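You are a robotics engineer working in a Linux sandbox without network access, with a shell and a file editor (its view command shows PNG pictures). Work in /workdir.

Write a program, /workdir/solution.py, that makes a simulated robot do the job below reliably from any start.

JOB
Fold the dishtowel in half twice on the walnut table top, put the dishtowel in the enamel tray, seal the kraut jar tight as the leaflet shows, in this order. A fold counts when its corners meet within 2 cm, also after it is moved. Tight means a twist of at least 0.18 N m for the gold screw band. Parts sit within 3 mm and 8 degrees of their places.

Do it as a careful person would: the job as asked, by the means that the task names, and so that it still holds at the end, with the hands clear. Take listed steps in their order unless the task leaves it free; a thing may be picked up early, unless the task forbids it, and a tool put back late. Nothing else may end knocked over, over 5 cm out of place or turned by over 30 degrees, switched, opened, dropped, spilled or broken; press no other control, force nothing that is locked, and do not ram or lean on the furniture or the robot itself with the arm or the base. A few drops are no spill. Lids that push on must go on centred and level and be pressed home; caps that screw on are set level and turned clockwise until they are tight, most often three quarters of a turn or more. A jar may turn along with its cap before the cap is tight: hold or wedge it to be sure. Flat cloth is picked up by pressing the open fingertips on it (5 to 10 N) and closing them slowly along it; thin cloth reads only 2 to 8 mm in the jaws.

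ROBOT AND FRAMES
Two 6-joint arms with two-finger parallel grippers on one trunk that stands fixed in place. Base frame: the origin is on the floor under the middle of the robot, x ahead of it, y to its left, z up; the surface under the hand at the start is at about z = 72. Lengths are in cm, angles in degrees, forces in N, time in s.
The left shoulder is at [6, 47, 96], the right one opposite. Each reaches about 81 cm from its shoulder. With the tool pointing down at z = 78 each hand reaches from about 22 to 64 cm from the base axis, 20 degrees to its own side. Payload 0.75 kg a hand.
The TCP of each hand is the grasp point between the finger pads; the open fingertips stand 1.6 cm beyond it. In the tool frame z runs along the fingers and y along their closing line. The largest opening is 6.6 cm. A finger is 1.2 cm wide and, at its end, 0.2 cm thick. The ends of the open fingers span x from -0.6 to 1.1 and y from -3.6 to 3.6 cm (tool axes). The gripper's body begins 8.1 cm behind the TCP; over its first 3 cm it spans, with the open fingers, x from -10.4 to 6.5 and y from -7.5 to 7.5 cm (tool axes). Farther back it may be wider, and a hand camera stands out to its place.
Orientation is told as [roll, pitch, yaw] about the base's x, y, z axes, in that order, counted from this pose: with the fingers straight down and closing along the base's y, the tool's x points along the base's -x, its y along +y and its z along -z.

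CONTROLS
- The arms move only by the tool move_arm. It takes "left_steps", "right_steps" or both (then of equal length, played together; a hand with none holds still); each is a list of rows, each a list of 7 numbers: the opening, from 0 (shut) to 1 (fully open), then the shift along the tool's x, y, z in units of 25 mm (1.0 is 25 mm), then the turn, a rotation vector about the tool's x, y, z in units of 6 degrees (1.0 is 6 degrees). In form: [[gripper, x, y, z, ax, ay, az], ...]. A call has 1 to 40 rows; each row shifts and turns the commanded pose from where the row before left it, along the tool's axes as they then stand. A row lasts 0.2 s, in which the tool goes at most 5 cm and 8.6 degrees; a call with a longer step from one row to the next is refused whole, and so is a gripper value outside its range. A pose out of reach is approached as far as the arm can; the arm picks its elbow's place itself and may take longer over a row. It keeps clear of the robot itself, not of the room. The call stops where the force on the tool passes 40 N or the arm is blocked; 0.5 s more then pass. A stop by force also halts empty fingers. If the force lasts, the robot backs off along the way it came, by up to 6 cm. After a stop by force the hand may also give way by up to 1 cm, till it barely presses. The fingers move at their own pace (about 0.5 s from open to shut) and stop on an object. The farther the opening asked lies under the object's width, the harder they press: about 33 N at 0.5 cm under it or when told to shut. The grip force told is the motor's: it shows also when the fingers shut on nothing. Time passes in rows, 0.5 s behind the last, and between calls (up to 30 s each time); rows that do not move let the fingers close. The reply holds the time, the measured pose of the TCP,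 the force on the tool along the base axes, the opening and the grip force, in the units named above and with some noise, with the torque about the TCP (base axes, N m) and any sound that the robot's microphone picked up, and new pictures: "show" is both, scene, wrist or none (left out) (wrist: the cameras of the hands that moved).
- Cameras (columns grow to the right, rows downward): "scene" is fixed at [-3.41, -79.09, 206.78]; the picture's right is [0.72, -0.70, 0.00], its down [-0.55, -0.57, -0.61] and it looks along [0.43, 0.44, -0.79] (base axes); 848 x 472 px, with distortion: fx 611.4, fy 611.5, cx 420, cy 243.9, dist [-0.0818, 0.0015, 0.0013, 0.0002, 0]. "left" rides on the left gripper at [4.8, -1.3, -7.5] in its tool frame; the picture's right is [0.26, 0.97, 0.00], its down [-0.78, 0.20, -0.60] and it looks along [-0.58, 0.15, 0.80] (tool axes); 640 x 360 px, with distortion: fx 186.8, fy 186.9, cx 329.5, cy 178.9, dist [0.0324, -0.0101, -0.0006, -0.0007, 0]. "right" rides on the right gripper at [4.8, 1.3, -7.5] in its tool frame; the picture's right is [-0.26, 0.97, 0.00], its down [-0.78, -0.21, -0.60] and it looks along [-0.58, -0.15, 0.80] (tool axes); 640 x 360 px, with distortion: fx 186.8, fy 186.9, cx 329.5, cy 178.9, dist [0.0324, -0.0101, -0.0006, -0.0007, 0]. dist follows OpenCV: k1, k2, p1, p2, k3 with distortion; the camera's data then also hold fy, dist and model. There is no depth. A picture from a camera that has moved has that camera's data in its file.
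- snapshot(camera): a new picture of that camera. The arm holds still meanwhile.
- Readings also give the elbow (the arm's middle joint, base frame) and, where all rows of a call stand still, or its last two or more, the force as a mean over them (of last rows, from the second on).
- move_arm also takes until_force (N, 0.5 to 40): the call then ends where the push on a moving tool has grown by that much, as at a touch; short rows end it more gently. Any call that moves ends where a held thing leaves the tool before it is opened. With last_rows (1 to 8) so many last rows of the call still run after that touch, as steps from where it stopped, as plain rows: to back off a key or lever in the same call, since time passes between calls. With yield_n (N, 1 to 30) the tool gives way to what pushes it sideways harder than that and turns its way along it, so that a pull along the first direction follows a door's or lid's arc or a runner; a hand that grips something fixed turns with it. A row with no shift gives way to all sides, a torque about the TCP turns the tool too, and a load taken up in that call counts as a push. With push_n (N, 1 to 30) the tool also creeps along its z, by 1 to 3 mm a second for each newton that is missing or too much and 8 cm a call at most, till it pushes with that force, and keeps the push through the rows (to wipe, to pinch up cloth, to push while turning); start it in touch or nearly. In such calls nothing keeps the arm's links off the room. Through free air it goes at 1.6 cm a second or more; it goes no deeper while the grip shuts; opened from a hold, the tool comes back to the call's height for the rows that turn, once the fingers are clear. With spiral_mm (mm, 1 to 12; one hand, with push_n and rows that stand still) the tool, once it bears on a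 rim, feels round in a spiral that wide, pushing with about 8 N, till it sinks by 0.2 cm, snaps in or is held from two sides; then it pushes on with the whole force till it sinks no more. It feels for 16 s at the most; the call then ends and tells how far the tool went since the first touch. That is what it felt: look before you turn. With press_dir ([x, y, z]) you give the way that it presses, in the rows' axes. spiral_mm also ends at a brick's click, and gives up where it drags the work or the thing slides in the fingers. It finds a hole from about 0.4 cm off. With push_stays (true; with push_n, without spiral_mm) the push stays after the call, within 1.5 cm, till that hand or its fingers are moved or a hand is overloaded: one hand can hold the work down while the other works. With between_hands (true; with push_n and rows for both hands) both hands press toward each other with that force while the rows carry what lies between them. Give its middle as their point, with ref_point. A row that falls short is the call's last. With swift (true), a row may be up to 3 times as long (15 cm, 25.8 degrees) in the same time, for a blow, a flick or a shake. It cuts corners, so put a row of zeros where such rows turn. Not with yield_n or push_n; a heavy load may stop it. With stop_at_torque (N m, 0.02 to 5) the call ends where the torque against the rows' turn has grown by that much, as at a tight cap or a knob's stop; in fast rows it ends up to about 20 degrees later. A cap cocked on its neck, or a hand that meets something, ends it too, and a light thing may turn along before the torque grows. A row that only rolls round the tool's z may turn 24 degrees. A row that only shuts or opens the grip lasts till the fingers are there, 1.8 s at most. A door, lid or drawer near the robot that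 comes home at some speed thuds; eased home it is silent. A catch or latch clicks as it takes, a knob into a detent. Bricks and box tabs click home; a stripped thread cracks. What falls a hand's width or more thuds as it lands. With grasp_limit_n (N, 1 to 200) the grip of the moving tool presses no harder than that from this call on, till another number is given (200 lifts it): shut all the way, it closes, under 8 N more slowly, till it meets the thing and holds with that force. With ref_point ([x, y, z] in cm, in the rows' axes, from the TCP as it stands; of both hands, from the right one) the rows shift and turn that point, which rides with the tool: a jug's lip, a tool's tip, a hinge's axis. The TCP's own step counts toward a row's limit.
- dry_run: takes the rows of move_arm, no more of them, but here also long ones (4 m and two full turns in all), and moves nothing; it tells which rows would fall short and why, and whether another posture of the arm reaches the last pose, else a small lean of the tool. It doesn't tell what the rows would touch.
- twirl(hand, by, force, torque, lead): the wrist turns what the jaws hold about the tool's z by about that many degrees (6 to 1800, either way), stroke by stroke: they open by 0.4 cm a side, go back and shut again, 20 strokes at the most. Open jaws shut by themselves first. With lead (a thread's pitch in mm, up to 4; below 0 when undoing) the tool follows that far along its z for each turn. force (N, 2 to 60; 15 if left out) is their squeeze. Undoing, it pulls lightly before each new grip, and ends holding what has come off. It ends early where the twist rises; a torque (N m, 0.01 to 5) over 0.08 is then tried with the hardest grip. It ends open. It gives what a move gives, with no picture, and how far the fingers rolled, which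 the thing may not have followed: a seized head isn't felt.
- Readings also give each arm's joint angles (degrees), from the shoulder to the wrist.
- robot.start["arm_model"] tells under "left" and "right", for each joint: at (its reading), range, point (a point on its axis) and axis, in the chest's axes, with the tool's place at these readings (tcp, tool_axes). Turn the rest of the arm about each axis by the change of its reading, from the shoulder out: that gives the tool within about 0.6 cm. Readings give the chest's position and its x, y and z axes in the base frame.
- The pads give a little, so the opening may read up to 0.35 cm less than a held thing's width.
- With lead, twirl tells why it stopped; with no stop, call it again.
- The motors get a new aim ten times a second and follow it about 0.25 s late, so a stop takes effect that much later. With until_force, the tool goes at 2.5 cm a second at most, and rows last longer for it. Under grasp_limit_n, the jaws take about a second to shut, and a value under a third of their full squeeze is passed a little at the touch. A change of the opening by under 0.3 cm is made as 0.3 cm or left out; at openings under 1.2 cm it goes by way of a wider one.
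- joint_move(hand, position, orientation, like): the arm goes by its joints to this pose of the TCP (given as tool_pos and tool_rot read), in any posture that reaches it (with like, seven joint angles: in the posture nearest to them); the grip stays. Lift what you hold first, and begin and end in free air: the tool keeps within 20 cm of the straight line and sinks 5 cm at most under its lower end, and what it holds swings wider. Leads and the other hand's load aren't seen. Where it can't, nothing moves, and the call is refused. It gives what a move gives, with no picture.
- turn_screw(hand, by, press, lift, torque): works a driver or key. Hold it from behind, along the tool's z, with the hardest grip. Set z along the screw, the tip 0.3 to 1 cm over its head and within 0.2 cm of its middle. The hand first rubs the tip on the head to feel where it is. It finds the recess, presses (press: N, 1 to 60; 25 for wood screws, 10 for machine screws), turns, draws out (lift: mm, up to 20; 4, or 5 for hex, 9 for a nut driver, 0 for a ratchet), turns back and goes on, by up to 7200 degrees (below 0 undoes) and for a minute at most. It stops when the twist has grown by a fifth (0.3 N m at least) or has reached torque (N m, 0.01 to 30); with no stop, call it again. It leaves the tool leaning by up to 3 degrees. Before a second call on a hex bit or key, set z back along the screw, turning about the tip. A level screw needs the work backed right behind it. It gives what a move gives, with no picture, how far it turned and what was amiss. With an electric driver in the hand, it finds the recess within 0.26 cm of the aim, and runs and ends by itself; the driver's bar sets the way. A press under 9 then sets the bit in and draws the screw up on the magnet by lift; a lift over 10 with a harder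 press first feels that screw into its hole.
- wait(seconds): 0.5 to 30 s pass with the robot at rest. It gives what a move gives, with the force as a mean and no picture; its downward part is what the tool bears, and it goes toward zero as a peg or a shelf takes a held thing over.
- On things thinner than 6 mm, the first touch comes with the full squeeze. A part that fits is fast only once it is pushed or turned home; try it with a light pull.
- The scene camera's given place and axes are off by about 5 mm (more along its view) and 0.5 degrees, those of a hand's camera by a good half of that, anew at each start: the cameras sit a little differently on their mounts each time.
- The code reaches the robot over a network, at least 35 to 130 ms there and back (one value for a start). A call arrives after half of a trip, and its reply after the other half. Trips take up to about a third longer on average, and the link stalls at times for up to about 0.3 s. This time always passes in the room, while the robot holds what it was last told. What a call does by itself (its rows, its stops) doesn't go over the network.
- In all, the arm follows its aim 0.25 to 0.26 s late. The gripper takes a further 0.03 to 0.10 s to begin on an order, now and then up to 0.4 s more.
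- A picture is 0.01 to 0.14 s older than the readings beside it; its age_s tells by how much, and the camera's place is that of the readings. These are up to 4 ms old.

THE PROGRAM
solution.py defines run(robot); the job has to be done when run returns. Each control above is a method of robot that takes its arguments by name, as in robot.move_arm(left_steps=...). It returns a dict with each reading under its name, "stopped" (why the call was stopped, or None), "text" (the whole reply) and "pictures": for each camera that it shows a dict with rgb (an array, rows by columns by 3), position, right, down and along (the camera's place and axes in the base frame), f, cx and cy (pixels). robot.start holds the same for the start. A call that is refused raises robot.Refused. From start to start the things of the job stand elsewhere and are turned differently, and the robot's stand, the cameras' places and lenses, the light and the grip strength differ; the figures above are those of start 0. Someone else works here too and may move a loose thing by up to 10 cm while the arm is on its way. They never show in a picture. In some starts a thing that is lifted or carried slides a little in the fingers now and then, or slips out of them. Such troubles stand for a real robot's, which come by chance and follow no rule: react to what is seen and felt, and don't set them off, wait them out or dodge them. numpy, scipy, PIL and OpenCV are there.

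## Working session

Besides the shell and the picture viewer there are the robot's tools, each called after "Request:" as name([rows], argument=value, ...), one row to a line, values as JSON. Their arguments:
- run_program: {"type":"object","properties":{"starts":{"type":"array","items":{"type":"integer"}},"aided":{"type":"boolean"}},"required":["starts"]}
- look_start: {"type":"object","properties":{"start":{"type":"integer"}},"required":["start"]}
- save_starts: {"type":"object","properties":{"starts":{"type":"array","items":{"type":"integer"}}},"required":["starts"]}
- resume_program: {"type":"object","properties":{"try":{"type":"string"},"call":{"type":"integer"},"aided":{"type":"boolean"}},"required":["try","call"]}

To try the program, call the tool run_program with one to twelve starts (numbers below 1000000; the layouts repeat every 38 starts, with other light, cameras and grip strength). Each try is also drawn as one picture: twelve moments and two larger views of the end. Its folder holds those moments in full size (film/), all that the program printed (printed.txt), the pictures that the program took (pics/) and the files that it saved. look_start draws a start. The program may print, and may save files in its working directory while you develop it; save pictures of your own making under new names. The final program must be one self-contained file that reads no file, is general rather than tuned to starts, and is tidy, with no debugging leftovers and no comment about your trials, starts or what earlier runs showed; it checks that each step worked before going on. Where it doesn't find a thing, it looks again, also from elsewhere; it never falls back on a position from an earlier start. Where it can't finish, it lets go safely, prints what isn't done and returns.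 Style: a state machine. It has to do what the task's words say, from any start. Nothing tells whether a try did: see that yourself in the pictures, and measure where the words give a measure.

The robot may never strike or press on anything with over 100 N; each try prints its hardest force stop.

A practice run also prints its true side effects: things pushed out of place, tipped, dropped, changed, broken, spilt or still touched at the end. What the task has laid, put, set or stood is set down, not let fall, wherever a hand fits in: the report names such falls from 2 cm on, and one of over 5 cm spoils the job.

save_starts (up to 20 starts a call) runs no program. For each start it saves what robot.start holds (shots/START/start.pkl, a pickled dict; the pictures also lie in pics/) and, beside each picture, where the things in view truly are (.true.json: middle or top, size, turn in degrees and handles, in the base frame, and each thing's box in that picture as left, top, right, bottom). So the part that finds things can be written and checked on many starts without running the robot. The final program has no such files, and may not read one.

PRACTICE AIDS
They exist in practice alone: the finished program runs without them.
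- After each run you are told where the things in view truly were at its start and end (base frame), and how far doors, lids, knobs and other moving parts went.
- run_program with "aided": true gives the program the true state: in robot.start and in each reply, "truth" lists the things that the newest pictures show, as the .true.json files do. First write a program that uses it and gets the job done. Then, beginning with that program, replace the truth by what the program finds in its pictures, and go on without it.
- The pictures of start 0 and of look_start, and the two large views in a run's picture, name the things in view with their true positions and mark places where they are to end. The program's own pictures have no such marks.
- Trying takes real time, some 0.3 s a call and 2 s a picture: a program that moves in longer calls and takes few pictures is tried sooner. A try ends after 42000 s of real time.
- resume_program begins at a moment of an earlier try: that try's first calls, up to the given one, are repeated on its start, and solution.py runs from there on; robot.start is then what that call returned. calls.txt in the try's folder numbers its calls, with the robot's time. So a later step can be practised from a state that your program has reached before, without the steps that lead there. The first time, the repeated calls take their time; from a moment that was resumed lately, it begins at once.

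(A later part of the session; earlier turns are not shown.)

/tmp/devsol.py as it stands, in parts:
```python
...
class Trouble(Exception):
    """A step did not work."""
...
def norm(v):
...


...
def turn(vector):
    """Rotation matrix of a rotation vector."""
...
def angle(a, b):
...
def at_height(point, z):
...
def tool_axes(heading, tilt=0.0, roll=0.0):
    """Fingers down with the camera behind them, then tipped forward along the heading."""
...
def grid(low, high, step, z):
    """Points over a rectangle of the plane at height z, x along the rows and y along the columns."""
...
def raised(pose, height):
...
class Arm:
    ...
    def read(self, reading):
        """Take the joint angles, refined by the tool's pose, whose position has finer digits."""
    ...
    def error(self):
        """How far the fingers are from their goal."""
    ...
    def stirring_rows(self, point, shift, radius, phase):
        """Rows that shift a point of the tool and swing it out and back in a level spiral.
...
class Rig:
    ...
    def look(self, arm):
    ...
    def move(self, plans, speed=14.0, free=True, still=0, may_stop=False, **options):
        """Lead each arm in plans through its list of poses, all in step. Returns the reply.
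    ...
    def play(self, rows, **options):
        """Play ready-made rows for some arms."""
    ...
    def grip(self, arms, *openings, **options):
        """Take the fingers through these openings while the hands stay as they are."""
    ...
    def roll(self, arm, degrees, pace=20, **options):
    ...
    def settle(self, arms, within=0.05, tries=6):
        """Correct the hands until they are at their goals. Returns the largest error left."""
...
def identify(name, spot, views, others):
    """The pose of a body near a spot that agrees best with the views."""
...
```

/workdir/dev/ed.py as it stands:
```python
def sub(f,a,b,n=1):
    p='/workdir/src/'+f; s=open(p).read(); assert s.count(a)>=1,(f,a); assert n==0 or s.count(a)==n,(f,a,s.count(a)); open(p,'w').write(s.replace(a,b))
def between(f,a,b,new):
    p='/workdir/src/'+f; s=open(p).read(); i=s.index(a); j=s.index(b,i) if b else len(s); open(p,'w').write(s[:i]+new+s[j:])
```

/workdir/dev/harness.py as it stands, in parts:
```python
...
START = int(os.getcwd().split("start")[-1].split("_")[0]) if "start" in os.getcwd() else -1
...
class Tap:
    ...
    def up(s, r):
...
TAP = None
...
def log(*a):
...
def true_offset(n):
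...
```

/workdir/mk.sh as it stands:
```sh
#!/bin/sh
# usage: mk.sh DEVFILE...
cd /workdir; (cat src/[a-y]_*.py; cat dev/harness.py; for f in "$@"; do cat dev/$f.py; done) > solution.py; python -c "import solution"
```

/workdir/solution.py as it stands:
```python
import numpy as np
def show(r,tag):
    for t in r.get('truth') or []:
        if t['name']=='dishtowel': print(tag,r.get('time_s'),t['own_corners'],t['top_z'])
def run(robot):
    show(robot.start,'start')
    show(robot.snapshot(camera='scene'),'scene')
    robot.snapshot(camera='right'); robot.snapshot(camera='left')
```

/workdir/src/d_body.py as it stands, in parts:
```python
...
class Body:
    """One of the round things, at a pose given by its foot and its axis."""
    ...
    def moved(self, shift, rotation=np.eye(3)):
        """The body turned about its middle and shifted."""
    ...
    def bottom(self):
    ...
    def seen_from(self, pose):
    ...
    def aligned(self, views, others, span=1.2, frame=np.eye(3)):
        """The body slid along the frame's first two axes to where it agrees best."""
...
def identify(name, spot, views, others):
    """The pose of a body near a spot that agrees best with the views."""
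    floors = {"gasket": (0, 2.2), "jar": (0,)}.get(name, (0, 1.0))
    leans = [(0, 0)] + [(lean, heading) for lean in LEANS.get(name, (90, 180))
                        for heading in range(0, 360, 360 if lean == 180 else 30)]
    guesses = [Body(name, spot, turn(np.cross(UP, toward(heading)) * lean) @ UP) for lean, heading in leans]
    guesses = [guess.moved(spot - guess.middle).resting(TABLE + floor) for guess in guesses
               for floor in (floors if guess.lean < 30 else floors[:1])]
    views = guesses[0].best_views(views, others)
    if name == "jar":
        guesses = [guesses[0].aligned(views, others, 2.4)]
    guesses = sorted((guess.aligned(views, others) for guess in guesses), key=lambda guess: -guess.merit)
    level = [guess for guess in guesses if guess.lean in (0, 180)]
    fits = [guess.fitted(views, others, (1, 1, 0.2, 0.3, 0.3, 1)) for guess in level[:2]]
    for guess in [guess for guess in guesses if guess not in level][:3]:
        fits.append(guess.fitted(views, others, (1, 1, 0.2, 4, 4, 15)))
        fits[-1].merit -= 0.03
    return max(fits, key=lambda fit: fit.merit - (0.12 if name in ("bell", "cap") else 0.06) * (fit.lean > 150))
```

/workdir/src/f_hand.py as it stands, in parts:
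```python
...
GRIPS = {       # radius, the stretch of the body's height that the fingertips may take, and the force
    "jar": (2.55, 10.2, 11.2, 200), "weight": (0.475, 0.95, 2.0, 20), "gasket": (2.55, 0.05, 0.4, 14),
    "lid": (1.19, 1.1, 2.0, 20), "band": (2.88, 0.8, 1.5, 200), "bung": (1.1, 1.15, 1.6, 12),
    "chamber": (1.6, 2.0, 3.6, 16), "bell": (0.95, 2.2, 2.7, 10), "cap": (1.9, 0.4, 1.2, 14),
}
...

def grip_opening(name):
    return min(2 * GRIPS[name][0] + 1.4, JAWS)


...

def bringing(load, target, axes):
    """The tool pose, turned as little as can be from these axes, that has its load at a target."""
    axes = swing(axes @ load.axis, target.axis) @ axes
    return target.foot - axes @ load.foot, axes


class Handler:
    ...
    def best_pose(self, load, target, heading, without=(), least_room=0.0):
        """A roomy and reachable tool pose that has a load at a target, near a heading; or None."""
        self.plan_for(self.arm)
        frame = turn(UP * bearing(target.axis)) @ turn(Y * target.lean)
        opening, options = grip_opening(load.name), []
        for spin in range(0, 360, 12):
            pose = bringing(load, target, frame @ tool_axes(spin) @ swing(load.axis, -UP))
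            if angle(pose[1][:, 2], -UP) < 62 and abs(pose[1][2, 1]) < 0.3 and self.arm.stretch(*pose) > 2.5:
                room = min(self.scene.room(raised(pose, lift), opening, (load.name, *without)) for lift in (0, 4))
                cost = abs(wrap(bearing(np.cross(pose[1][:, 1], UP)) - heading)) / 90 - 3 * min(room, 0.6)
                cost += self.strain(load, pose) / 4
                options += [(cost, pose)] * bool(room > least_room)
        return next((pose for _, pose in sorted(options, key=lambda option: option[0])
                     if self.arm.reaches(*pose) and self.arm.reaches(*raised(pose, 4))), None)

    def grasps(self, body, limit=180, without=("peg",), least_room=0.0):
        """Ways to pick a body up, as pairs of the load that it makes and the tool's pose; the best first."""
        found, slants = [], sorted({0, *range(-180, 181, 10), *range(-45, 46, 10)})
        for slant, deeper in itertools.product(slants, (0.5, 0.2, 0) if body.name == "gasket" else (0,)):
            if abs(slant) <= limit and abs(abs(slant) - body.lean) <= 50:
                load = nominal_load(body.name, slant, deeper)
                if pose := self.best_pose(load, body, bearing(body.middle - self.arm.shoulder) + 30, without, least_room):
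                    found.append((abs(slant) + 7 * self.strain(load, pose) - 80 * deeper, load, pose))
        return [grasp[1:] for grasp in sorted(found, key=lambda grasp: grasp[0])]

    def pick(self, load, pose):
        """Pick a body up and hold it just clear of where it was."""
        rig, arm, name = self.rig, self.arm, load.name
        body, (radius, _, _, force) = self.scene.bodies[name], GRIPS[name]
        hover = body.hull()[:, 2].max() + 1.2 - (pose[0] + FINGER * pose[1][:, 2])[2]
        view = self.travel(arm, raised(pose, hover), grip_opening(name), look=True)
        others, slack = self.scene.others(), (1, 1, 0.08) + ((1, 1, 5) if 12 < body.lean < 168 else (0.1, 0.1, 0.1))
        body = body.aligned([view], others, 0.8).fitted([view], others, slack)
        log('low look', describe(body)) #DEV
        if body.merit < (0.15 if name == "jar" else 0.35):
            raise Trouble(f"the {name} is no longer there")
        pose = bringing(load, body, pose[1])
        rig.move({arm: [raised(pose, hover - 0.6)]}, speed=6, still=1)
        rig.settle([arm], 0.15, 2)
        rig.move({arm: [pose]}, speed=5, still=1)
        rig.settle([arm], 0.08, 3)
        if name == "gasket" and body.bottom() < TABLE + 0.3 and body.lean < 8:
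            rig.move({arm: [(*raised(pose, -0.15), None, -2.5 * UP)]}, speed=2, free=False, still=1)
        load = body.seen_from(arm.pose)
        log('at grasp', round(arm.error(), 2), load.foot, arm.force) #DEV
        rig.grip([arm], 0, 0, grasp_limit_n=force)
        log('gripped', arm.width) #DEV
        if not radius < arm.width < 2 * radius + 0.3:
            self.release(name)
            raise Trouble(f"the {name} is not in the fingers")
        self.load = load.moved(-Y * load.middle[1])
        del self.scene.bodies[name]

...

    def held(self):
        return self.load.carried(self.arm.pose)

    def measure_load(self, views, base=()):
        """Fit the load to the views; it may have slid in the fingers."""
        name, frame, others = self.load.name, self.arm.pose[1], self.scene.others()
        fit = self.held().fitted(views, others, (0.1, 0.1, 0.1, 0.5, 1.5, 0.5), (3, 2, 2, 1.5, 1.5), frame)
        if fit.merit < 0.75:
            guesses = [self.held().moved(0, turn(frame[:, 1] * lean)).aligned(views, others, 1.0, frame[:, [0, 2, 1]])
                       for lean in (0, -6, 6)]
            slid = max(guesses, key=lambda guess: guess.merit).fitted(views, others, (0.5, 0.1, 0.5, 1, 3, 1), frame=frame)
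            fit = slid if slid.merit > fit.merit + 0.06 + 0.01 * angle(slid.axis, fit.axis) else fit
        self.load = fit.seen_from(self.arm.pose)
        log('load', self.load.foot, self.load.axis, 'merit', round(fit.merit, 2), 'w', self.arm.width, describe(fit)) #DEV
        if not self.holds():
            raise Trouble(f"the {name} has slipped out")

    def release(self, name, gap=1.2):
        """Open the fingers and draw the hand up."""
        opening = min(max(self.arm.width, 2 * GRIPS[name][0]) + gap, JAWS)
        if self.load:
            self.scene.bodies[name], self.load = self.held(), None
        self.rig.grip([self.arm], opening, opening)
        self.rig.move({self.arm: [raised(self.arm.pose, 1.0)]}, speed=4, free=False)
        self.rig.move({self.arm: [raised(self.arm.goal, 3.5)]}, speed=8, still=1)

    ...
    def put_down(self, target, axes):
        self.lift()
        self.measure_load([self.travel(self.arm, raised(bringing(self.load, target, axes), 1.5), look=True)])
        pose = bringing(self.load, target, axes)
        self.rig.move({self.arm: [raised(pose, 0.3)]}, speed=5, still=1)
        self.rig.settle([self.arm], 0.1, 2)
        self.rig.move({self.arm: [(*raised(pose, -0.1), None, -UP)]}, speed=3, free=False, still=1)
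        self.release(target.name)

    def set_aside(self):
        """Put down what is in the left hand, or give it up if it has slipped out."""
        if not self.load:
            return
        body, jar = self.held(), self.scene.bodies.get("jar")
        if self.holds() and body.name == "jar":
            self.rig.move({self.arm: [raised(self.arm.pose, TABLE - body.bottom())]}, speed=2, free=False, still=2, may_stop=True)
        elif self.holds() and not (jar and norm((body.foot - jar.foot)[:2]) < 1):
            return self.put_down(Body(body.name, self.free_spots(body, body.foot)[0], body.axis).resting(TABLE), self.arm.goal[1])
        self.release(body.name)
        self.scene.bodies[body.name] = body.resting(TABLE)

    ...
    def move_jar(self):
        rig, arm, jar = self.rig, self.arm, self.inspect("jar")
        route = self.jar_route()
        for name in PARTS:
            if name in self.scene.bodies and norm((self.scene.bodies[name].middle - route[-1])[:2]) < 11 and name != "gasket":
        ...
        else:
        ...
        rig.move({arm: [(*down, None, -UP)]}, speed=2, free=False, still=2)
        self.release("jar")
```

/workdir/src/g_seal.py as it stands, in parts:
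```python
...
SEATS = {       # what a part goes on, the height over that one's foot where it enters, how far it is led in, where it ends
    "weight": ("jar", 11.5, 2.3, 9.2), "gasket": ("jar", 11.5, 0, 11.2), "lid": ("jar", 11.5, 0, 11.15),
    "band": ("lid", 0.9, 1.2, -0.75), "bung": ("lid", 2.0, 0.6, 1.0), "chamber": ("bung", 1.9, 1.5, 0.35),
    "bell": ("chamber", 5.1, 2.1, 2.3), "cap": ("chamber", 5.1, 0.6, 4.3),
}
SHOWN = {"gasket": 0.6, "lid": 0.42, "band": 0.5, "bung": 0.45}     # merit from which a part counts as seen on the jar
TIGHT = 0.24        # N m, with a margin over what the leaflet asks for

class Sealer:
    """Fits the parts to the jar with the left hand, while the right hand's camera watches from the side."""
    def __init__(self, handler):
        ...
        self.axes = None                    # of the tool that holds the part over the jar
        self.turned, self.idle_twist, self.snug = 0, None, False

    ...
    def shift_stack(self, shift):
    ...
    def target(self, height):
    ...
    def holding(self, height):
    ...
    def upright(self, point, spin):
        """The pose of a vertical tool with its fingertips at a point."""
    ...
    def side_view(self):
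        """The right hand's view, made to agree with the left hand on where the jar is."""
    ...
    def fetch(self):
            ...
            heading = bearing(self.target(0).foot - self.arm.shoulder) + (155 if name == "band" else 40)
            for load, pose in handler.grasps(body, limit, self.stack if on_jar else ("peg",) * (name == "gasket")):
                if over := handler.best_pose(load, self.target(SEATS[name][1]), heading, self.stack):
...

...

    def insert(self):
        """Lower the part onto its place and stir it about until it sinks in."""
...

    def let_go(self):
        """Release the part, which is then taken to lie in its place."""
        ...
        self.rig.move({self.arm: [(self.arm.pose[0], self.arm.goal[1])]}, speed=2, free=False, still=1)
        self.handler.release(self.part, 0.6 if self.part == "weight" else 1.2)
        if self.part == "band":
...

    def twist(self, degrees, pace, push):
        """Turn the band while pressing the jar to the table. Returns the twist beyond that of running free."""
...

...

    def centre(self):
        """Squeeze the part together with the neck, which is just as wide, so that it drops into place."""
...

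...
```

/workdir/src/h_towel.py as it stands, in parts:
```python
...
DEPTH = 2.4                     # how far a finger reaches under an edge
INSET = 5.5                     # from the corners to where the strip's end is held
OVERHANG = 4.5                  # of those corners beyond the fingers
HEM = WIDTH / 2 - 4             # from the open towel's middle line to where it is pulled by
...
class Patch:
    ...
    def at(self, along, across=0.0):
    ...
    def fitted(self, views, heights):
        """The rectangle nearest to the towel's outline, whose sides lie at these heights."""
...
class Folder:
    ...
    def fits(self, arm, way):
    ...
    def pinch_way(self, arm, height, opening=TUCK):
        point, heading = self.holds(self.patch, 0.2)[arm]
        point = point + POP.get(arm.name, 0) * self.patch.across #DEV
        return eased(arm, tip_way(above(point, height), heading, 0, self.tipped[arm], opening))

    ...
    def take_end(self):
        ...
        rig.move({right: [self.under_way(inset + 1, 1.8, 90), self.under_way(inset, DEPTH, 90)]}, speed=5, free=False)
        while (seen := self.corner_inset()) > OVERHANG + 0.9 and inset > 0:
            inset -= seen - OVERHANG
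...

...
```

```bash
cd /workdir; cp -r src bak_046; cat > /tmp/fix.py <<'E'
exec(open('/workdir/dev/ed.py').read())
# 1 cloth
sub('h_towel.py','INSET = 5.5 ','INSET = 3.9 ')
sub('h_towel.py','OVERHANG = 4.5 ','OVERHANG = 2.9 ')
sub('h_towel.py','> OVERHANG + 0.9 and','> OVERHANG + 0.7 and')
sub('h_towel.py','''        point, heading = self.holds(self.patch, 0.2)[arm]
''','''        """A hand over the line to be pinched, which is a little askew, since the doubled sheet shears as it hangs."""
        point, heading = self.holds(self.patch, 0.12 if arm is self.left else 0.48)[arm]
''')
# 5 headings
sub('d_body.py','''        fits.append(guess.fitted(views, others, (1, 1, 0.2, 4, 4, 15)))
''','''        turned = [guess.moved(0, turn(UP * spin)).aligned(views, others, 0.6) for spin in range(-12, 13, 6)]
        fits.append(max(turned, key=lambda body: body.merit).fitted(views, others, (1, 1, 0.2, 4, 4, 15)))
''')
# 2 gasket
between('f_hand.py','def grip_opening(name):','def bringing(','''def grip_width(load):
    """A ring that is off to one side of the jaws is held by its wall."""
    return 2 * GRIPS[load.name][0] if abs(load.middle[1]) < 1.5 else load.radius - load.rings[0, 0]


def grip_opening(load):
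    return min(grip_width(load) + 1.4, JAWS)


def nominal_load(name, slant, deeper=0.0, aside=0.0):
    """A body in the frame of a tool that grips it at this angle to its axis."""
    _, low, high, _ = GRIPS[name]
    axis = UP @ tool_axes(0, slant)
    height = (low + high) / 2 + ((high - low) / 2 - 0.62 * abs(axis[0]) + deeper) * axis[2]
    beyond = (UP - axis * axis[2]) * 0.55 / max(abs(axis[0]), 0.5)
    return Body(name, FINGER * UP - beyond - axis * height + Y * aside, axis)


''')
sub('f_hand.py','grip_opening(load.name), []','grip_opening(load), []')
sub('f_hand.py','''        for slant, deeper in itertools.product(slants, (0.5, 0.2, 0) if body.name == "gasket" else (0,)):
            if abs(slant) <= limit and abs(abs(slant) - body.lean) <= 50:
                load = nominal_load(body.name, slant, deeper)
''','''        holds = [(0, 0)]
        if body.name == "gasket":       # off its peg it is too soft to be gripped across
            holds = [(-0.4, -body.rings[0, :2].mean())] if body.bottom() < TABLE + 1.7 else [(0.5, 0), (0.2, 0), (0, 0)]
        for slant, (deeper, aside) in itertools.product(slants, holds):
            if abs(slant) <= limit and abs(abs(slant) - body.lean) <= 50:
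                load = nominal_load(body.name, slant, deeper, aside)
''')
sub('f_hand.py','''        body, (radius, _, _, force) = self.scene.bodies[name], GRIPS[name]
''','''        body, width = self.scene.bodies[name], grip_width(load)
''')
sub('f_hand.py','grip_opening(name), look=True)','grip_opening(load), look=True)')
between('f_hand.py','        if name == "gasket" and body.bottom() < TABLE + 0.3','    def held(self):','''        if width < 0.5:
            rig.move({arm: [(*raised(pose, -0.6), None, -2 * UP)]}, speed=2, free=False, still=1)
        self.load = body.seen_from(arm.pose)
        log('at grasp', round(arm.error(), 2), self.load.foot, arm.force) #DEV
        self.load = self.load.moved(Y * (load.middle - self.load.middle)[1])
        del self.scene.bodies[name]
        rig.grip([arm], 0, 0, grasp_limit_n=GRIPS[name][3])
        log('gripped', arm.width) #DEV
        if not width / 2 < arm.width < width + 0.3:
            self.release()
            raise Trouble(f"the {name} is not in the fingers")

    def holds(self):
        if self.rig.stopped:        # a stop halts the fingers too
            self.rig.grip([self.arm], 0, 0)
        return self.arm.width > grip_width(self.load) / 2

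''')
between('f_hand.py','    def release(self, name','        self.rig.grip([self.arm], opening, opening)','''    def release(self, gap=1.2):
        """Open the fingers and draw the hand up."""
        opening = min(max(self.arm.width, grip_width(self.load)) + gap, JAWS)
        self.scene.bodies[self.load.name], self.load = self.held(), None
''')
sub('f_hand.py','self.release(target.name)','self.release()')
sub('f_hand.py','self.release(body.name)','self.release()')
sub('f_hand.py','self.release("jar")','self.release()')
sub('g_seal.py','self.handler.release(self.part, 0.6','self.handler.release(0.6')
sub('f_hand.py','def measure_load(self, views, base=()):','def measure_load(self, views):')
sub('f_hand.py','''for lean in (0, -6, 6)]''','''for lean in (range(-32, 33, 8) if name == "chamber" else (0, -6, 6))]''')
sub('f_hand.py','0.06 + 0.01 * angle(slid.axis, fit.axis) else','0.06 + 0.01 * min(angle(slid.axis, fit.axis), 10) else')
# 3 chamber
between('g_seal.py','    def insert(self):','    def let_go(self):','''    def sinks(self, push):
        """Lower the part, which has found its way in, to its place. Returns whether it has got there."""
        depth = SEATS[self.part][2]
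        pose = at_height(self.arm.pose[0], self.holding(self.entry - depth)[0][2]), self.arm.goal[1]
        self.rig.move({self.arm: [pose, (*pose, None, -UP * push)]}, speed=2, free=False, still=2)
        st(self, 'sunk') #DEV
        return self.height() < self.entry - depth / 2

    def stir(self):
        """Lower the part onto its place and stir it about. Returns whether it has sunk in."""
        rig, arm, depth = self.rig, self.arm, SEATS[self.part][2]
        st(self, 'over') #DEV
        pose = self.holding(self.entry - min(depth, 0.25))
        rig.move({arm: [pose, (*pose, None, -UP * 1.5 * bool(depth))]}, speed=2, free=False, still=2)
        st(self, 'down') #DEV
        for k, radius in enumerate(np.linspace(0.25, 0.7, 7)):
            if not depth or (self.height() < self.entry - 0.2 and self.sinks(1.5 if self.part in ("weight", "bell") else 3)):
                return True
            foot = self.handler.held().foot
            rig.play({arm: arm.stirring_rows(foot, 0.7 * at_height(self.target(0).foot - foot, 0), radius, 137 * k)})
            st(self, f'stir {radius:.2f}') #DEV
        return False

    def peck(self):
        """Try the chamber's stem at the likeliest spots in turn, since stirring would tip it in the fingers."""
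        rig, arm, entry = self.rig, self.arm, self.entry
        spots = grid((-0.6, -0.6), (0.61, 0.61), 0.04, 0).reshape(-1, 3)
        chance, spot = np.exp(-0.5 * (norm(spots) / 0.22) ** 2), np.zeros(3)

        def over(height):
            position, axes = self.holding(entry + height)
            return position + spot, axes

        for _ in range(14):
            st(self, 'over') #DEV
            rig.move({arm: [over(-0.65)]}, speed=2, free=False, still=2)
            st(self, 'down') #DEV
            if self.height() < entry - 0.4 and self.sinks(3):
                self.handler.measure_load([rig.look(arm), self.side_view()])
                held = self.handler.held()
                return held.lean < 12 and norm((held.foot - self.target(0).foot)[:2]) < 0.6 and self.height() < entry - 0.5
            missed = at_height(self.handler.held().foot - self.target(0).foot, 0)
            chance *= 1 - 0.9 * np.exp(-(norm(spots - missed) / 0.16) ** 4)
            chance *= 1 - 0.3 * (norm(spots - spot) < 0.1)
            rig.move({arm: [over(0.8)]}, speed=4, free=False)
            spot = spots[chance.argmax()]
            rig.move({arm: [over(0.8), over(0.25)]}, speed=3, still=1)
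            rig.settle([arm], 0.05, 3)
        return False

    def insert(self):
        if not (self.peck() if self.part == "chamber" else self.stir()):
            raise Trouble(f"the {self.part} does not go in")

''')
# 4 band
sub('g_seal.py','self.turned, self.idle_twist, self.snug = 0, None, False','self.turned, self.twists = 0, []    # how far the band was turned, and the twists that it took')
sub('g_seal.py','TIGHT = 0.24 ','TIGHT = 0.22 ')
between('g_seal.py','    def twist(self','    def centre(self):','''    def tips(self):
        """How high the fingertips are over the jar's foot."""
        return self.arm.pose[0][2] - FINGER - self.scene.bodies["jar"].foot[2]

    def twist(self, degrees):
        """Turn the band while pressing the jar to the table, and note the twist that this takes."""
        rig, arm, push = self.rig, self.arm, np.interp(self.turned, (600, 780), (6, 11))
        rig.move({arm: [(arm.pose[0] - 0.2 * UP, arm.goal[1], None, -UP * push)]}, speed=2, free=False, still=1, may_stop=True)
        before = arm.q[5]
        rig.roll(arm, degrees, 15, stop_at_torque=TIGHT + 0.15)
        self.turned += abs(arm.q[5] - before)
        on_band = self.tips() > 9.85 and arm.width > 5
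        self.twists.append(on_band * (TIGHT + 0.15 if "torque" in str(rig.stopped) else arm.torque[2]))
        log('twist', round(self.turned), round(push), round(arm.q[5]), round(self.tips(), 2), arm.width, arm.torque[2], self.twists[-1], arm.force[2], TAP.T['gold screw band']['yaw'], TAP.T['kraut jar']['yaw'], true_offset('band')) #DEV

    def tight(self):
        """Whether the last two twists were well beyond those of the band running free."""
        if self.turned < 480 or len(self.twists) < 7:
            return False
        beyond = np.subtract(self.twists[-2:], np.clip(np.median(self.twists[:5]), 0.04, 0.12))
        return beyond.min() > 0.7 * TIGHT and beyond.mean() > TIGHT

    def screw(self):
        """One stroke of screwing the band on. Returns whether it is tight."""
        rig, arm, handler = self.rig, self.arm, self.handler
        if len(self.twists) > 30:
            raise Trouble("the band does not get tight")
        if not handler.load:
            self.scene.bodies["band"] = band = self.scene.bodies["band"].moved(UP * max(0.6 - self.turned / 850, 0))
            rig.roll(arm, min(arm.q[5] - 155, -1))
            handler.pick(nominal_load("band", 0), self.upright(band.at(GRIPS["band"][1]), 155))
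            self.shift_stack(at_height(handler.held().foot - self.target(0).foot, 0))
        for _ in range(6):
            self.twist(np.clip(arm.q[5] + 160, 5, 60))
            if self.tight() or arm.q[5] < -135 or self.tips() < 10.5:
                break
        self.let_go()
        return self.tight()

''')
E
python3 /tmp/fix.py; cat >> dev/harness.py <<'E'
def st(s, tag): log(tag, s.handler.held().foot - s.target(s.entry).foot, s.arm.force, true_offset(s.part))
E
grep -h "twist " runs/036_start15/log.txt runs/036_start26/log.txt runs/036_start29/log.txt | cut -c1-130; grep -h -B3 -A3 "twist " runs/036_start15/log.txt | grep -v twist | cut -c1-130 | head -30
```

```text
[247 t553] twist 110 6 40 -0.13 -0.5 0.0 8.1 -77.0 -95.0 [0.  0.1] z10.9 T0
[249 t556] twist 110 6 -70 -0.14 -0.67 0.08 11.8 173.0 -95.0 [0. 0.] z10.7 T0
[251 t559] twist 90 6 -160 -0.08 -0.75 0.05 7.4 83.0 -95.0 [0. 0.] z10.7 T0
[266 t581] twist 60 6 95 -0.15 -0.78 0.04 14.1 26.0 -95.0 [0. 0.] z10.6 T0
[268 t583] twist 60 6 35 -0.05 -0.85 -0.01 15.3 -33.0 -95.0 [0. 0.] z10.5 T0
[270 t585] twist 60 6 -25 -0.09 -0.97 0.03 16.4 -93.0 -95.0 [0. 0.] z10.5 T0
[272 t588] twist 60 6 -85 -0.1 -1.09 0.26 16.3 -152.0 -95.0 [0. 0.] z10.4 T0
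[287 t609] twist 15 11 141 -0.27 -1.23 0.38 19.2 -166.0 -108.0 [0. 0.] z10.4 T0
[216 t494] twist 110 6 45 -0.15 -0.3 0.01 9.3 178.0 81.0 [0. 0.] z10.9 T0
[218 t497] twist 110 6 -65 -0.14 -0.45 0.09 13.7 68.0 81.0 [0. 0.] z10.7 T0
[220 t500] twist 95 6 -160 -0.09 -0.55 0.06 14.0 -27.0 81.0 [0.1 0. ] z10.6 T0
[231 t516] twist 60 6 93 -0.07 -0.57 0.07 14.9 -88.0 78.0 [0. 0.] z10.6 T0
[233 t518] twist 60 6 33 -0.08 -0.66 0.09 16.9 -148.0 78.0 [0. 0.] z10.5 T0
[235 t521] twist 60 6 -27 -0.12 -0.8 0.15 15.8 152.0 78.0 [0. 0.] z10.4 T0
[248 t538] twist 15 11 139 -0.04 -0.96 0.12 20.2 137.0 78.0 [0. 0.] z10.4 T0
[250 t541] twist 15 15 123 -0.11 -1.47 0.1 21.8 122.0 78.0 [0. 0.] z10.4 T0
[252 t543] twist 15 18 122 -0.01 -2.25 -0.13 2.0 120.0 76.0 [0. 0.] z10.4 T0
[267 t562] twist 15 11 138 -0.02 -0.73 0.09 10.8 106.0 77.0 [0. 0.] z10.4 T0
[269 t564] twist 15 15 123 -0.17 -1.83 0.17 16.1 99.0 72.0 [0.  0.1] z10.4 T0
[271 t566] twist 15 18 121 -0.02 -2.31 -0.2 2.0 97.0 73.0 [0. 0.] z10.4 T0
[284 t583] twist 15 11 140 -0.47 -1.56 0.43 15.6 92.0 70.0 [0. 0.] z10.4 T0
[239 t537] twist 110 6 49 -0.16 -0.38 0.09 11.5 -32.0 20.0 [0. 0.] z10.9 T0
[241 t540] twist 110 6 -60 -0.13 -0.56 0.16 6.3 -142.0 14.0 [0. 0.] z10.8 T0
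[243 t543] twist 100 6 -160 -0.13 -0.68 0.04 11.3 118.0 14.0 [0. 0.] z10.6 T0
[257 t563] twist 60 6 93 -0.24 -0.74 0.02 13.4 61.0 14.0 [0. 0.] z10.6 T0
[259 t566] twist 60 6 33 -0.15 -0.97 0.16 15.8 3.0 14.0 [0. 0.] z10.5 T0
[261 t568] twist 60 6 -27 -0.17 -1.18 0.15 16.1 -56.0 14.0 [0. 0.] z10.5 T0
[263 t571] twist 60 6 -86 -0.11 -1.31 0.33 11.0 -115.0 12.0 [0. 0.] z10.4 T0
[276 t590] twist 15 11 139 -0.33 -1.43 0.44 15.2 -129.0 -1.0 [0. 0.] z10.4 T0
[244 t548] down [ 0.1   0.07 -0.21] [ 6.15 -6.28  3.92] [-0.1  0.1] z12.0 T1
[245 t550] sunk [ 0.1   0.08 -1.18] [ 5.16 -7.35  4.93] [0. 0.] z11.0 T1
[245 t550] STATE screw
[255 t564] let go [0. 0.] z10.7 T0
[255 t564] STATE screw
[257 t569] low look band [35.6  5.3 83.6] lean 0 m0.92 err [0.23 0.69 0.04] T0
[263 t576] at grasp 0.1 [ 0.06 -0.04  2.47] [-1.4  3.8 -0.6]
[264 t578] gripped 5.69
[276 t593] let go [0. 0.] z10.4 T0
[276 t593] STATE screw
[278 t597] low look band [35.6  5.4 83.4] lean 0 m0.91 err [0.23 0.72 0.09] T0
[284 t604] at grasp 0.08 [-0.07  0.03  2.37] [ 1.8 -4.1 -1.3]
[285 t606] gripped 5.69
[291 t614] let go [0. 0.] z10.4 T0
[291 t614] STATE finish
[295 t623] locate [-0.06  0.21  0.  ] 0.6 jar [35.6  5.5 77.8] lean 1 m0.00 err [0.3  0.64 0.11] T0
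```

```bash
cd /workdir; cat > /tmp/fix.py <<'E'
exec(open('/workdir/dev/ed.py').read())
sub('f_hand.py','limit=180, without=("peg",), least_room','limit=180, without=(), least_room')
sub('f_hand.py','''        holds = [(0, 0)]
        if body.name == "gasket":       # off its peg it is too soft to be gripped across
            holds = [(-0.4, -body.rings[0, :2].mean())] if body.bottom() < TABLE + 1.7 else [(0.5, 0), (0.2, 0), (0, 0)]
        for slant, (deeper, aside) in itertools.product(slants, holds):
''','''        bites = [(0, 0)]
        if body.name == "gasket" and body.bottom() > TABLE + 1.7:
            bites, without = [(0.5, 0), (0.2, 0), (0, 0)], (*without, "peg")
        elif body.name == "gasket":     # off its peg it is too soft to be gripped across
            bites = [(-0.4, -body.rings[0, :2].mean())]
        for slant, (deeper, aside) in itertools.product(slants, bites):
''')
sub('g_seal.py','''self.stack if on_jar else ("peg",) * (name == "gasket")):''','''self.stack if on_jar else ()):''')
E
python3 /tmp/fix.py
cat > dev/p5.py <<'E'
MODES={}; FRESH=range(1000); LOOK=[]; KEYS=[]; PLAN={}; POP={}; SHORT=0
def moved(f): pass
_peck=Sealer.peck
def peck(s):
    if START in (30,70,107) and not hasattr(s,'shifted'):
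        s.shifted=1; s.handler.load=s.handler.load.moved({30:X*.3,70:Y*.22-X*.1,107:-X*.2-Y*.2}[START])
        s.rig.move({s.arm:[s.holding(s.entry+.25)]},speed=3,still=1); s.rig.settle([s.arm],.05,4)
    return _peck(s)
Sealer.peck=peck
E
./mk.sh z2 p5; cat dev/mockj.py | head -70
```

```text
import sys; argv=sys.argv[:]; sys.argv=sys.argv[:1]
from mock import *
real=Fake.move_arm
def move_arm(s,show=None,**k):
    L=s.arms[0]; cloth=not s.hold and 'left_steps' in k and k['left_steps'][-1][0]<.002
    if cloth:
        b=S.TAP.rig.left; tip=b.goal[0]+b.goal[1][:,2]; cloth=min(x.distance(tip) for x in s.bodies.values())>1 or S.TAP.job.sealer.centring
    if cloth: k['left_steps']=[[.045]+r[1:] for r in k['left_steps']]
    r=real(s,show,**k)
    if s.bodies["band"].foot[2]>80 and not s.hold: s.bodies["band"]=Body("band",at_height(s.bodies["band"].foot,82.6))
    if 'stop_at_torque' in k and S.TAP.job.sealer.turned>480: r['stopped']='torque'
    if 'left_steps' in k and len(S.TAP.job.sealer.stack)==8 and S.TAP.rig.left.push[2]<-9: r['heard']='snap'
    return r
Fake.move_arm=move_arm; Sealer.centring=False
S.moved=lambda f:None; S.note=lambda f,tag,v=None:S.log(tag); S.true_left=lambda f,c,h:c
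Folder.check_pinch=lambda s,v:None; S.towel_edge=lambda v,a,b,*k,**kw:(level(a),unit(level(b-a)))
Patch.fitted=Patch.placed=lambda s,*a:s; Folder.corner_inset=lambda s:4.8
def find(f,v): C=S.corners(); f.patch=Patch(C.mean(0),bearing(C[0]-C[1]+C[3]-C[2]),LENGTH,WIDTH)
Folder.leans_on=lambda s,b,v:S.START in PROP; PROP=eval(os.environ.get("PROP","[31]")); Folder.find=find; S.print=lambda *a,**k:print(*a,**k) if k else None
S.MODES={argv[2]:range(999)} if len(argv)>2 else {}; S.PLAN=S.PLAN if os.environ.get("PLAN") else {}
def cached(job):
    sc=S.cached_calibration(job.rig)[0]; job.scene.boxes=sc.boxes; F.scene=job.scene; job.scene.near_edge=F.T[NAMES['table']]['top'][0]-34.5; return job.find_parts
Job.survey=cached
_pinch=Folder.pinch
def pinch(f):
    _pinch(f)
    if os.environ.get('FAIL') and not hasattr(f,'failed'): f.failed=1; raise S.Trouble('provoked')
Folder.pinch=pinch
_slide=Folder.slide
def slide(f,*a):
    try: _slide(f,*a)
    except S.Trouble as e: S.log('TROUBLE slide',a[1],e); raise
Folder.slide=slide
for n in eval(argv[1]):
    F=setup(n%38); S.START=n; S.LOGF=open(f'/tmp/mock{n}.txt','w'); S.TAP=S.Tap(F); t=time.time()
    try: S.experiment(S.TAP); o='ok' if len(S.TAP.job.undone)<=(S.MODE=='cloth') else 'UNDONE'
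    except Exception as e: S.log(traceback.format_exc()); o=repr(e)
    S.LOGF.close(); L=open(f'/tmp/mock{n}.txt').read(); g=lambda k:[l.split(k,1)[1].strip()[:60] for l in L.split('\n') if '] '+k in l]
    print(n,o,'t%.0f calls %d pics %d cpu %.0f'%(F.t,len(S.TAP.log),F.pics,time.time()-t),'jar',F.bodies['jar'].foot[:2].round(),'bad',len(F.bad),F.bad[0] if F.bad else '','picks',L.count('at grasp'),*g('clearing'),'|',*g('plan'),'|',*g('tray'),set(g('TROUBLE')) or '',flush=True)
```

```bash
cd /workdir/dev; sed -i 's/Folder.corner_inset=lambda s:4.8/Folder.corner_inset=lambda s:3.2/' mockj.py; (OMP_NUM_THREADS=1 timeout 500 python3 mockj.py "[0,2,4,6,8,10,12,14,16,18,20,22,24,26,28,30,32,34,36]" > /tmp/m1.txt 2>&1 &  OMP_NUM_THREADS=1 timeout 500 python3 mockj.py "[1,3,5,7,9,11,13,15,17,19,21,23,25,27,29,31,33,35,37]" > /tmp/m2.txt 2>&1; wait); cut -c1-200 /tmp/m1.txt /tmp/m2.txt
```

```text
0 ok t562 calls 321 pics 106 cpu 18 jar [41. 12.] bad 0  picks 11 | [-2.  2.] [0, 0] [38.5  -6.18] 90 3.3 8 | 136 32 -20 42 
2 ok t561 calls 318 pics 106 cpu 19 jar [31.  4.] bad 0  picks 11 | [0. 0.] [0, 0] [35.5  -9.45] 90 5.3 2 | 107 32 0 48 
4 ok t564 calls 318 pics 106 cpu 18 jar [40. 11.] bad 0  picks 11 | [0. 0.] [0, 0] [34.   -1.17] 90 3.8 20 | 91 32 0 48 
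6 ok t562 calls 318 pics 106 cpu 20 jar [36.  8.] bad 0  picks 11 | [0. 0.] [0, 0] [35.5  -6.03] 90 5.3 8 | 101 32 0 48 
8 ok t570 calls 321 pics 106 cpu 18 jar [31.  3.] bad 0  picks 11 | [-8.  0.] [0, 0] [ 35.5  -12.07] 90 3.7 2 | 97 32 0 48 
10 ok t571 calls 321 pics 106 cpu 17 jar [31.  3.] bad 0  picks 11 | [-2.  0.] [0, 0] [ 35.5  -11.18] 90 3.8 2 | 114 32 0 48 
12 ok t575 calls 320 pics 106 cpu 18 jar [39. 17.] bad 0  picks 11 | [0. 0.] [0, 0] [31.    5.82] 90 3.7 38 | 130 31 -30 48 
14 ok t582 calls 331 pics 111 cpu 19 jar [40. 11.] bad 0  picks 12 | [0. 0.] [0, 0] [34.  -4.6] 90 3.8 8 | 133 31 -30 48 
16 ok t575 calls 331 pics 111 cpu 20 jar [43. 14.] bad 0  picks 12 | [0. 0.] [0, 0] [34.  -1.5] 90 3.6 17 | 90 32 0 48 
18 ok t624 calls 348 pics 116 cpu 21 jar [43. 15.] bad 0  picks 13 | [-2. -2.] [0, 0] [38.5 -4.9] 90 3.3 17 | 139 31 -30 48 
20 ok t566 calls 318 pics 106 cpu 17 jar [43. 15.] bad 0  picks 11 | [0. 0.] [0, 0] [32.5   7.82] 90 2.3 41 | 74 32 20 48 
22 ok t590 calls 335 pics 111 cpu 17 jar [37.  9.] bad 0  picks 12 bung 0.1 | [-2.  0.] [0, 0] [38.5  -3.18] 90 3.3 20 | 79 32 0 48 
24 ok t570 calls 318 pics 106 cpu 15 jar [41. 12.] bad 0  picks 11 | [0. 0.] [0, 0] [38.5  -0.17] 90 3.3 29 | 90 32 0 48 
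26 ok t586 calls 335 pics 111 cpu 19 jar [31.  2.] bad 0  picks 12 bung 0.8 | [-2.  0.] [0, 0] [ 34.   -11.18] 90 3.4 8 | 92 32 0 48 
28 ok t568 calls 321 pics 106 cpu 17 jar [36.  6.] bad 0  picks 11 | [-2.  0.] [0, 0] [38.5  -7.18] 90 3.3 5 | 130 33 -10 48 
30 ok t581 calls 332 pics 111 cpu 18 jar [37.  9.] bad 0  picks 12 | [0. 0.] [0, 0] [34.    3.83] 90 0.7 32 | 72 32 0 48 
32 ok t594 calls 335 pics 111 cpu 19 jar [31.  1.] bad 0  picks 12 bung 0.2 | [-2.  0.] [0, 0] [ 34.   -12.18] 90 3.6 5 | 135 31 -30 48 
34 ok t596 calls 334 pics 111 cpu 16 jar [36.  4.] bad 0  picks 12 | [-6.  2.] [0, 0] [ 38.5  -10.18] 90 3.2 8 | 144 30 -40 42 
36 ok t583 calls 331 pics 111 cpu 22 jar [42. 13.] bad 0  picks 12 | [0. 0.] [0, 0] [34.  -4.1] 90 3.8 11 | 93 32 0 48 
1 ok t628 calls 348 pics 116 cpu 14 jar [36.  6.] bad 0  picks 13 chamber 0.5 | [-2.  0.] [0, 0] [37.   -7.18] 90 1.8 8 | 87 32 0 48 
3 ok t598 calls 344 pics 116 cpu 20 jar [41. 16.] bad 0  picks 13 | [0. 0.] [0, 0] [34.    3.83] 90 3.8 32 | 84 32 0 48 
5 ok t591 calls 331 pics 111 cpu 20 jar [39. 11.] bad 0  picks 12 | [0. 0.] [0, 0] [35.5  -6.28] 82 2.5 8 | 86 32 0 48 
7 ok t621 calls 344 pics 116 cpu 21 jar [42. 13.] bad 0  picks 13 | [0. 0.] [0, 0] [32.5  -2.88] 90 2.3 11 | 133 30 -40 42 
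9 ok t576 calls 332 pics 111 cpu 25 jar [43. 15.] bad 0  picks 12 bung 0.1 | [0. 0.] [0, 0] [34.   -5.17] 90 3.8 8 | 110 32 0 48 
11 ok t618 calls 346 pics 116 cpu 23 jar [35.  7.] bad 0  picks 13 chamber 0.3 bung 0.7 | [0. 0.] [0, 0] [32.5  -5.18] 90 3.5 2 | 116 32 0 48 
13 ok t583 calls 332 pics 111 cpu 19 jar [35.  7.] bad 0  picks 12 bung 0.9 | [0. 0.] [0, 0] [34.   -5.18] 90 3.3 8 | 80 32 0 48 
15 ok t655 calls 361 pics 121 cpu 19 jar [36.  4.] bad 0  picks 14 lid 1.3 | [-8.  0.] [0, 0] [38.5  -8.18] 90 2.7 8 | 98 32 0 48 
17 ok t560 calls 318 pics 106 cpu 17 jar [39. 10.] bad 0  picks 11 | [0. 0.] [0, 0] [32.5 -2. ] 90 2.3 20 | 90 32 0 48 
19 ok t562 calls 318 pics 106 cpu 19 jar [39. 10.] bad 0  picks 11 | [0. 0.] [0, 0] [32.5   2.83] 90 0.5 32 | 67 32 20 48 
21 ok t597 calls 345 pics 116 cpu 18 jar [36.  8.] bad 0  picks 13 weight 1.7 | [0. 0.] [0, 0] [44.5  -0.75] 90 1.3 47 | 86 32 0 48 
23 ok t559 calls 318 pics 106 cpu 17 jar [40. 11.] bad 0  picks 11 | [0. 0.] [0, 0] [34.   -0.58] 90 3.5 20 | 97 32 0 48 
25 ok t570 calls 318 pics 106 cpu 16 jar [40. 11.] bad 0  picks 11 | [0. 0.] [0, 0] [32.5  -4.08] 90 2.3 8 | 80 32 10 48 
27 ok t590 calls 334 pics 111 cpu 21 jar [35.  8.] bad 0  picks 12 | [-2.  0.] [0, 0] [ 35.5  -10.18] 90 5.3 2 | 111 32 0 48 
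29 ok t633 calls 359 pics 121 cpu 23 jar [41. 16.] bad 0  picks 14 chamber 0.0 bung 0.1 | [0. 0.] [0, 0] [31.    4.82] 90 3.2 32 | 150 30 -50 56 
31 ok t577 calls 324 pics 108 cpu 15 jar [33.  6.] bad 0  picks 11 bell 0.0 | [-4.  0.] [0, 0] [31.   -5.58] 90 2.6 8 [-4.  0.] [0, 0] [31.   -5.58] 90 2.6 8 | 141 30 -40 42 
33 ok t622 calls 350 pics 120 cpu 22 jar [40. 11.] bad 0  picks 13 band 0.3 band 0.3 | [0. 0.] [0, 0] [34.   -3.93] 90 3.8 5 | 137 32 -20 42 {'make_room there is no way to move the band'}
35 ok t565 calls 318 pics 106 cpu 17 jar [31.  1.] bad 0  picks 11 | [0. 0.] [0, 0] [ 32.5 -10.8] 90 2.3 2 | 100 32 0 48 
37 ok t613 calls 345 pics 116 cpu 21 jar [43. 15.] bad 0  picks 13 bung 0.2 | [0. 0.] [0, 0] [32.5   4.82] 90 2.3 38 | 97 32 0 48 
```

```bash
cd /workdir; ./mk.sh z2 p5
```

```text
(no output)
```

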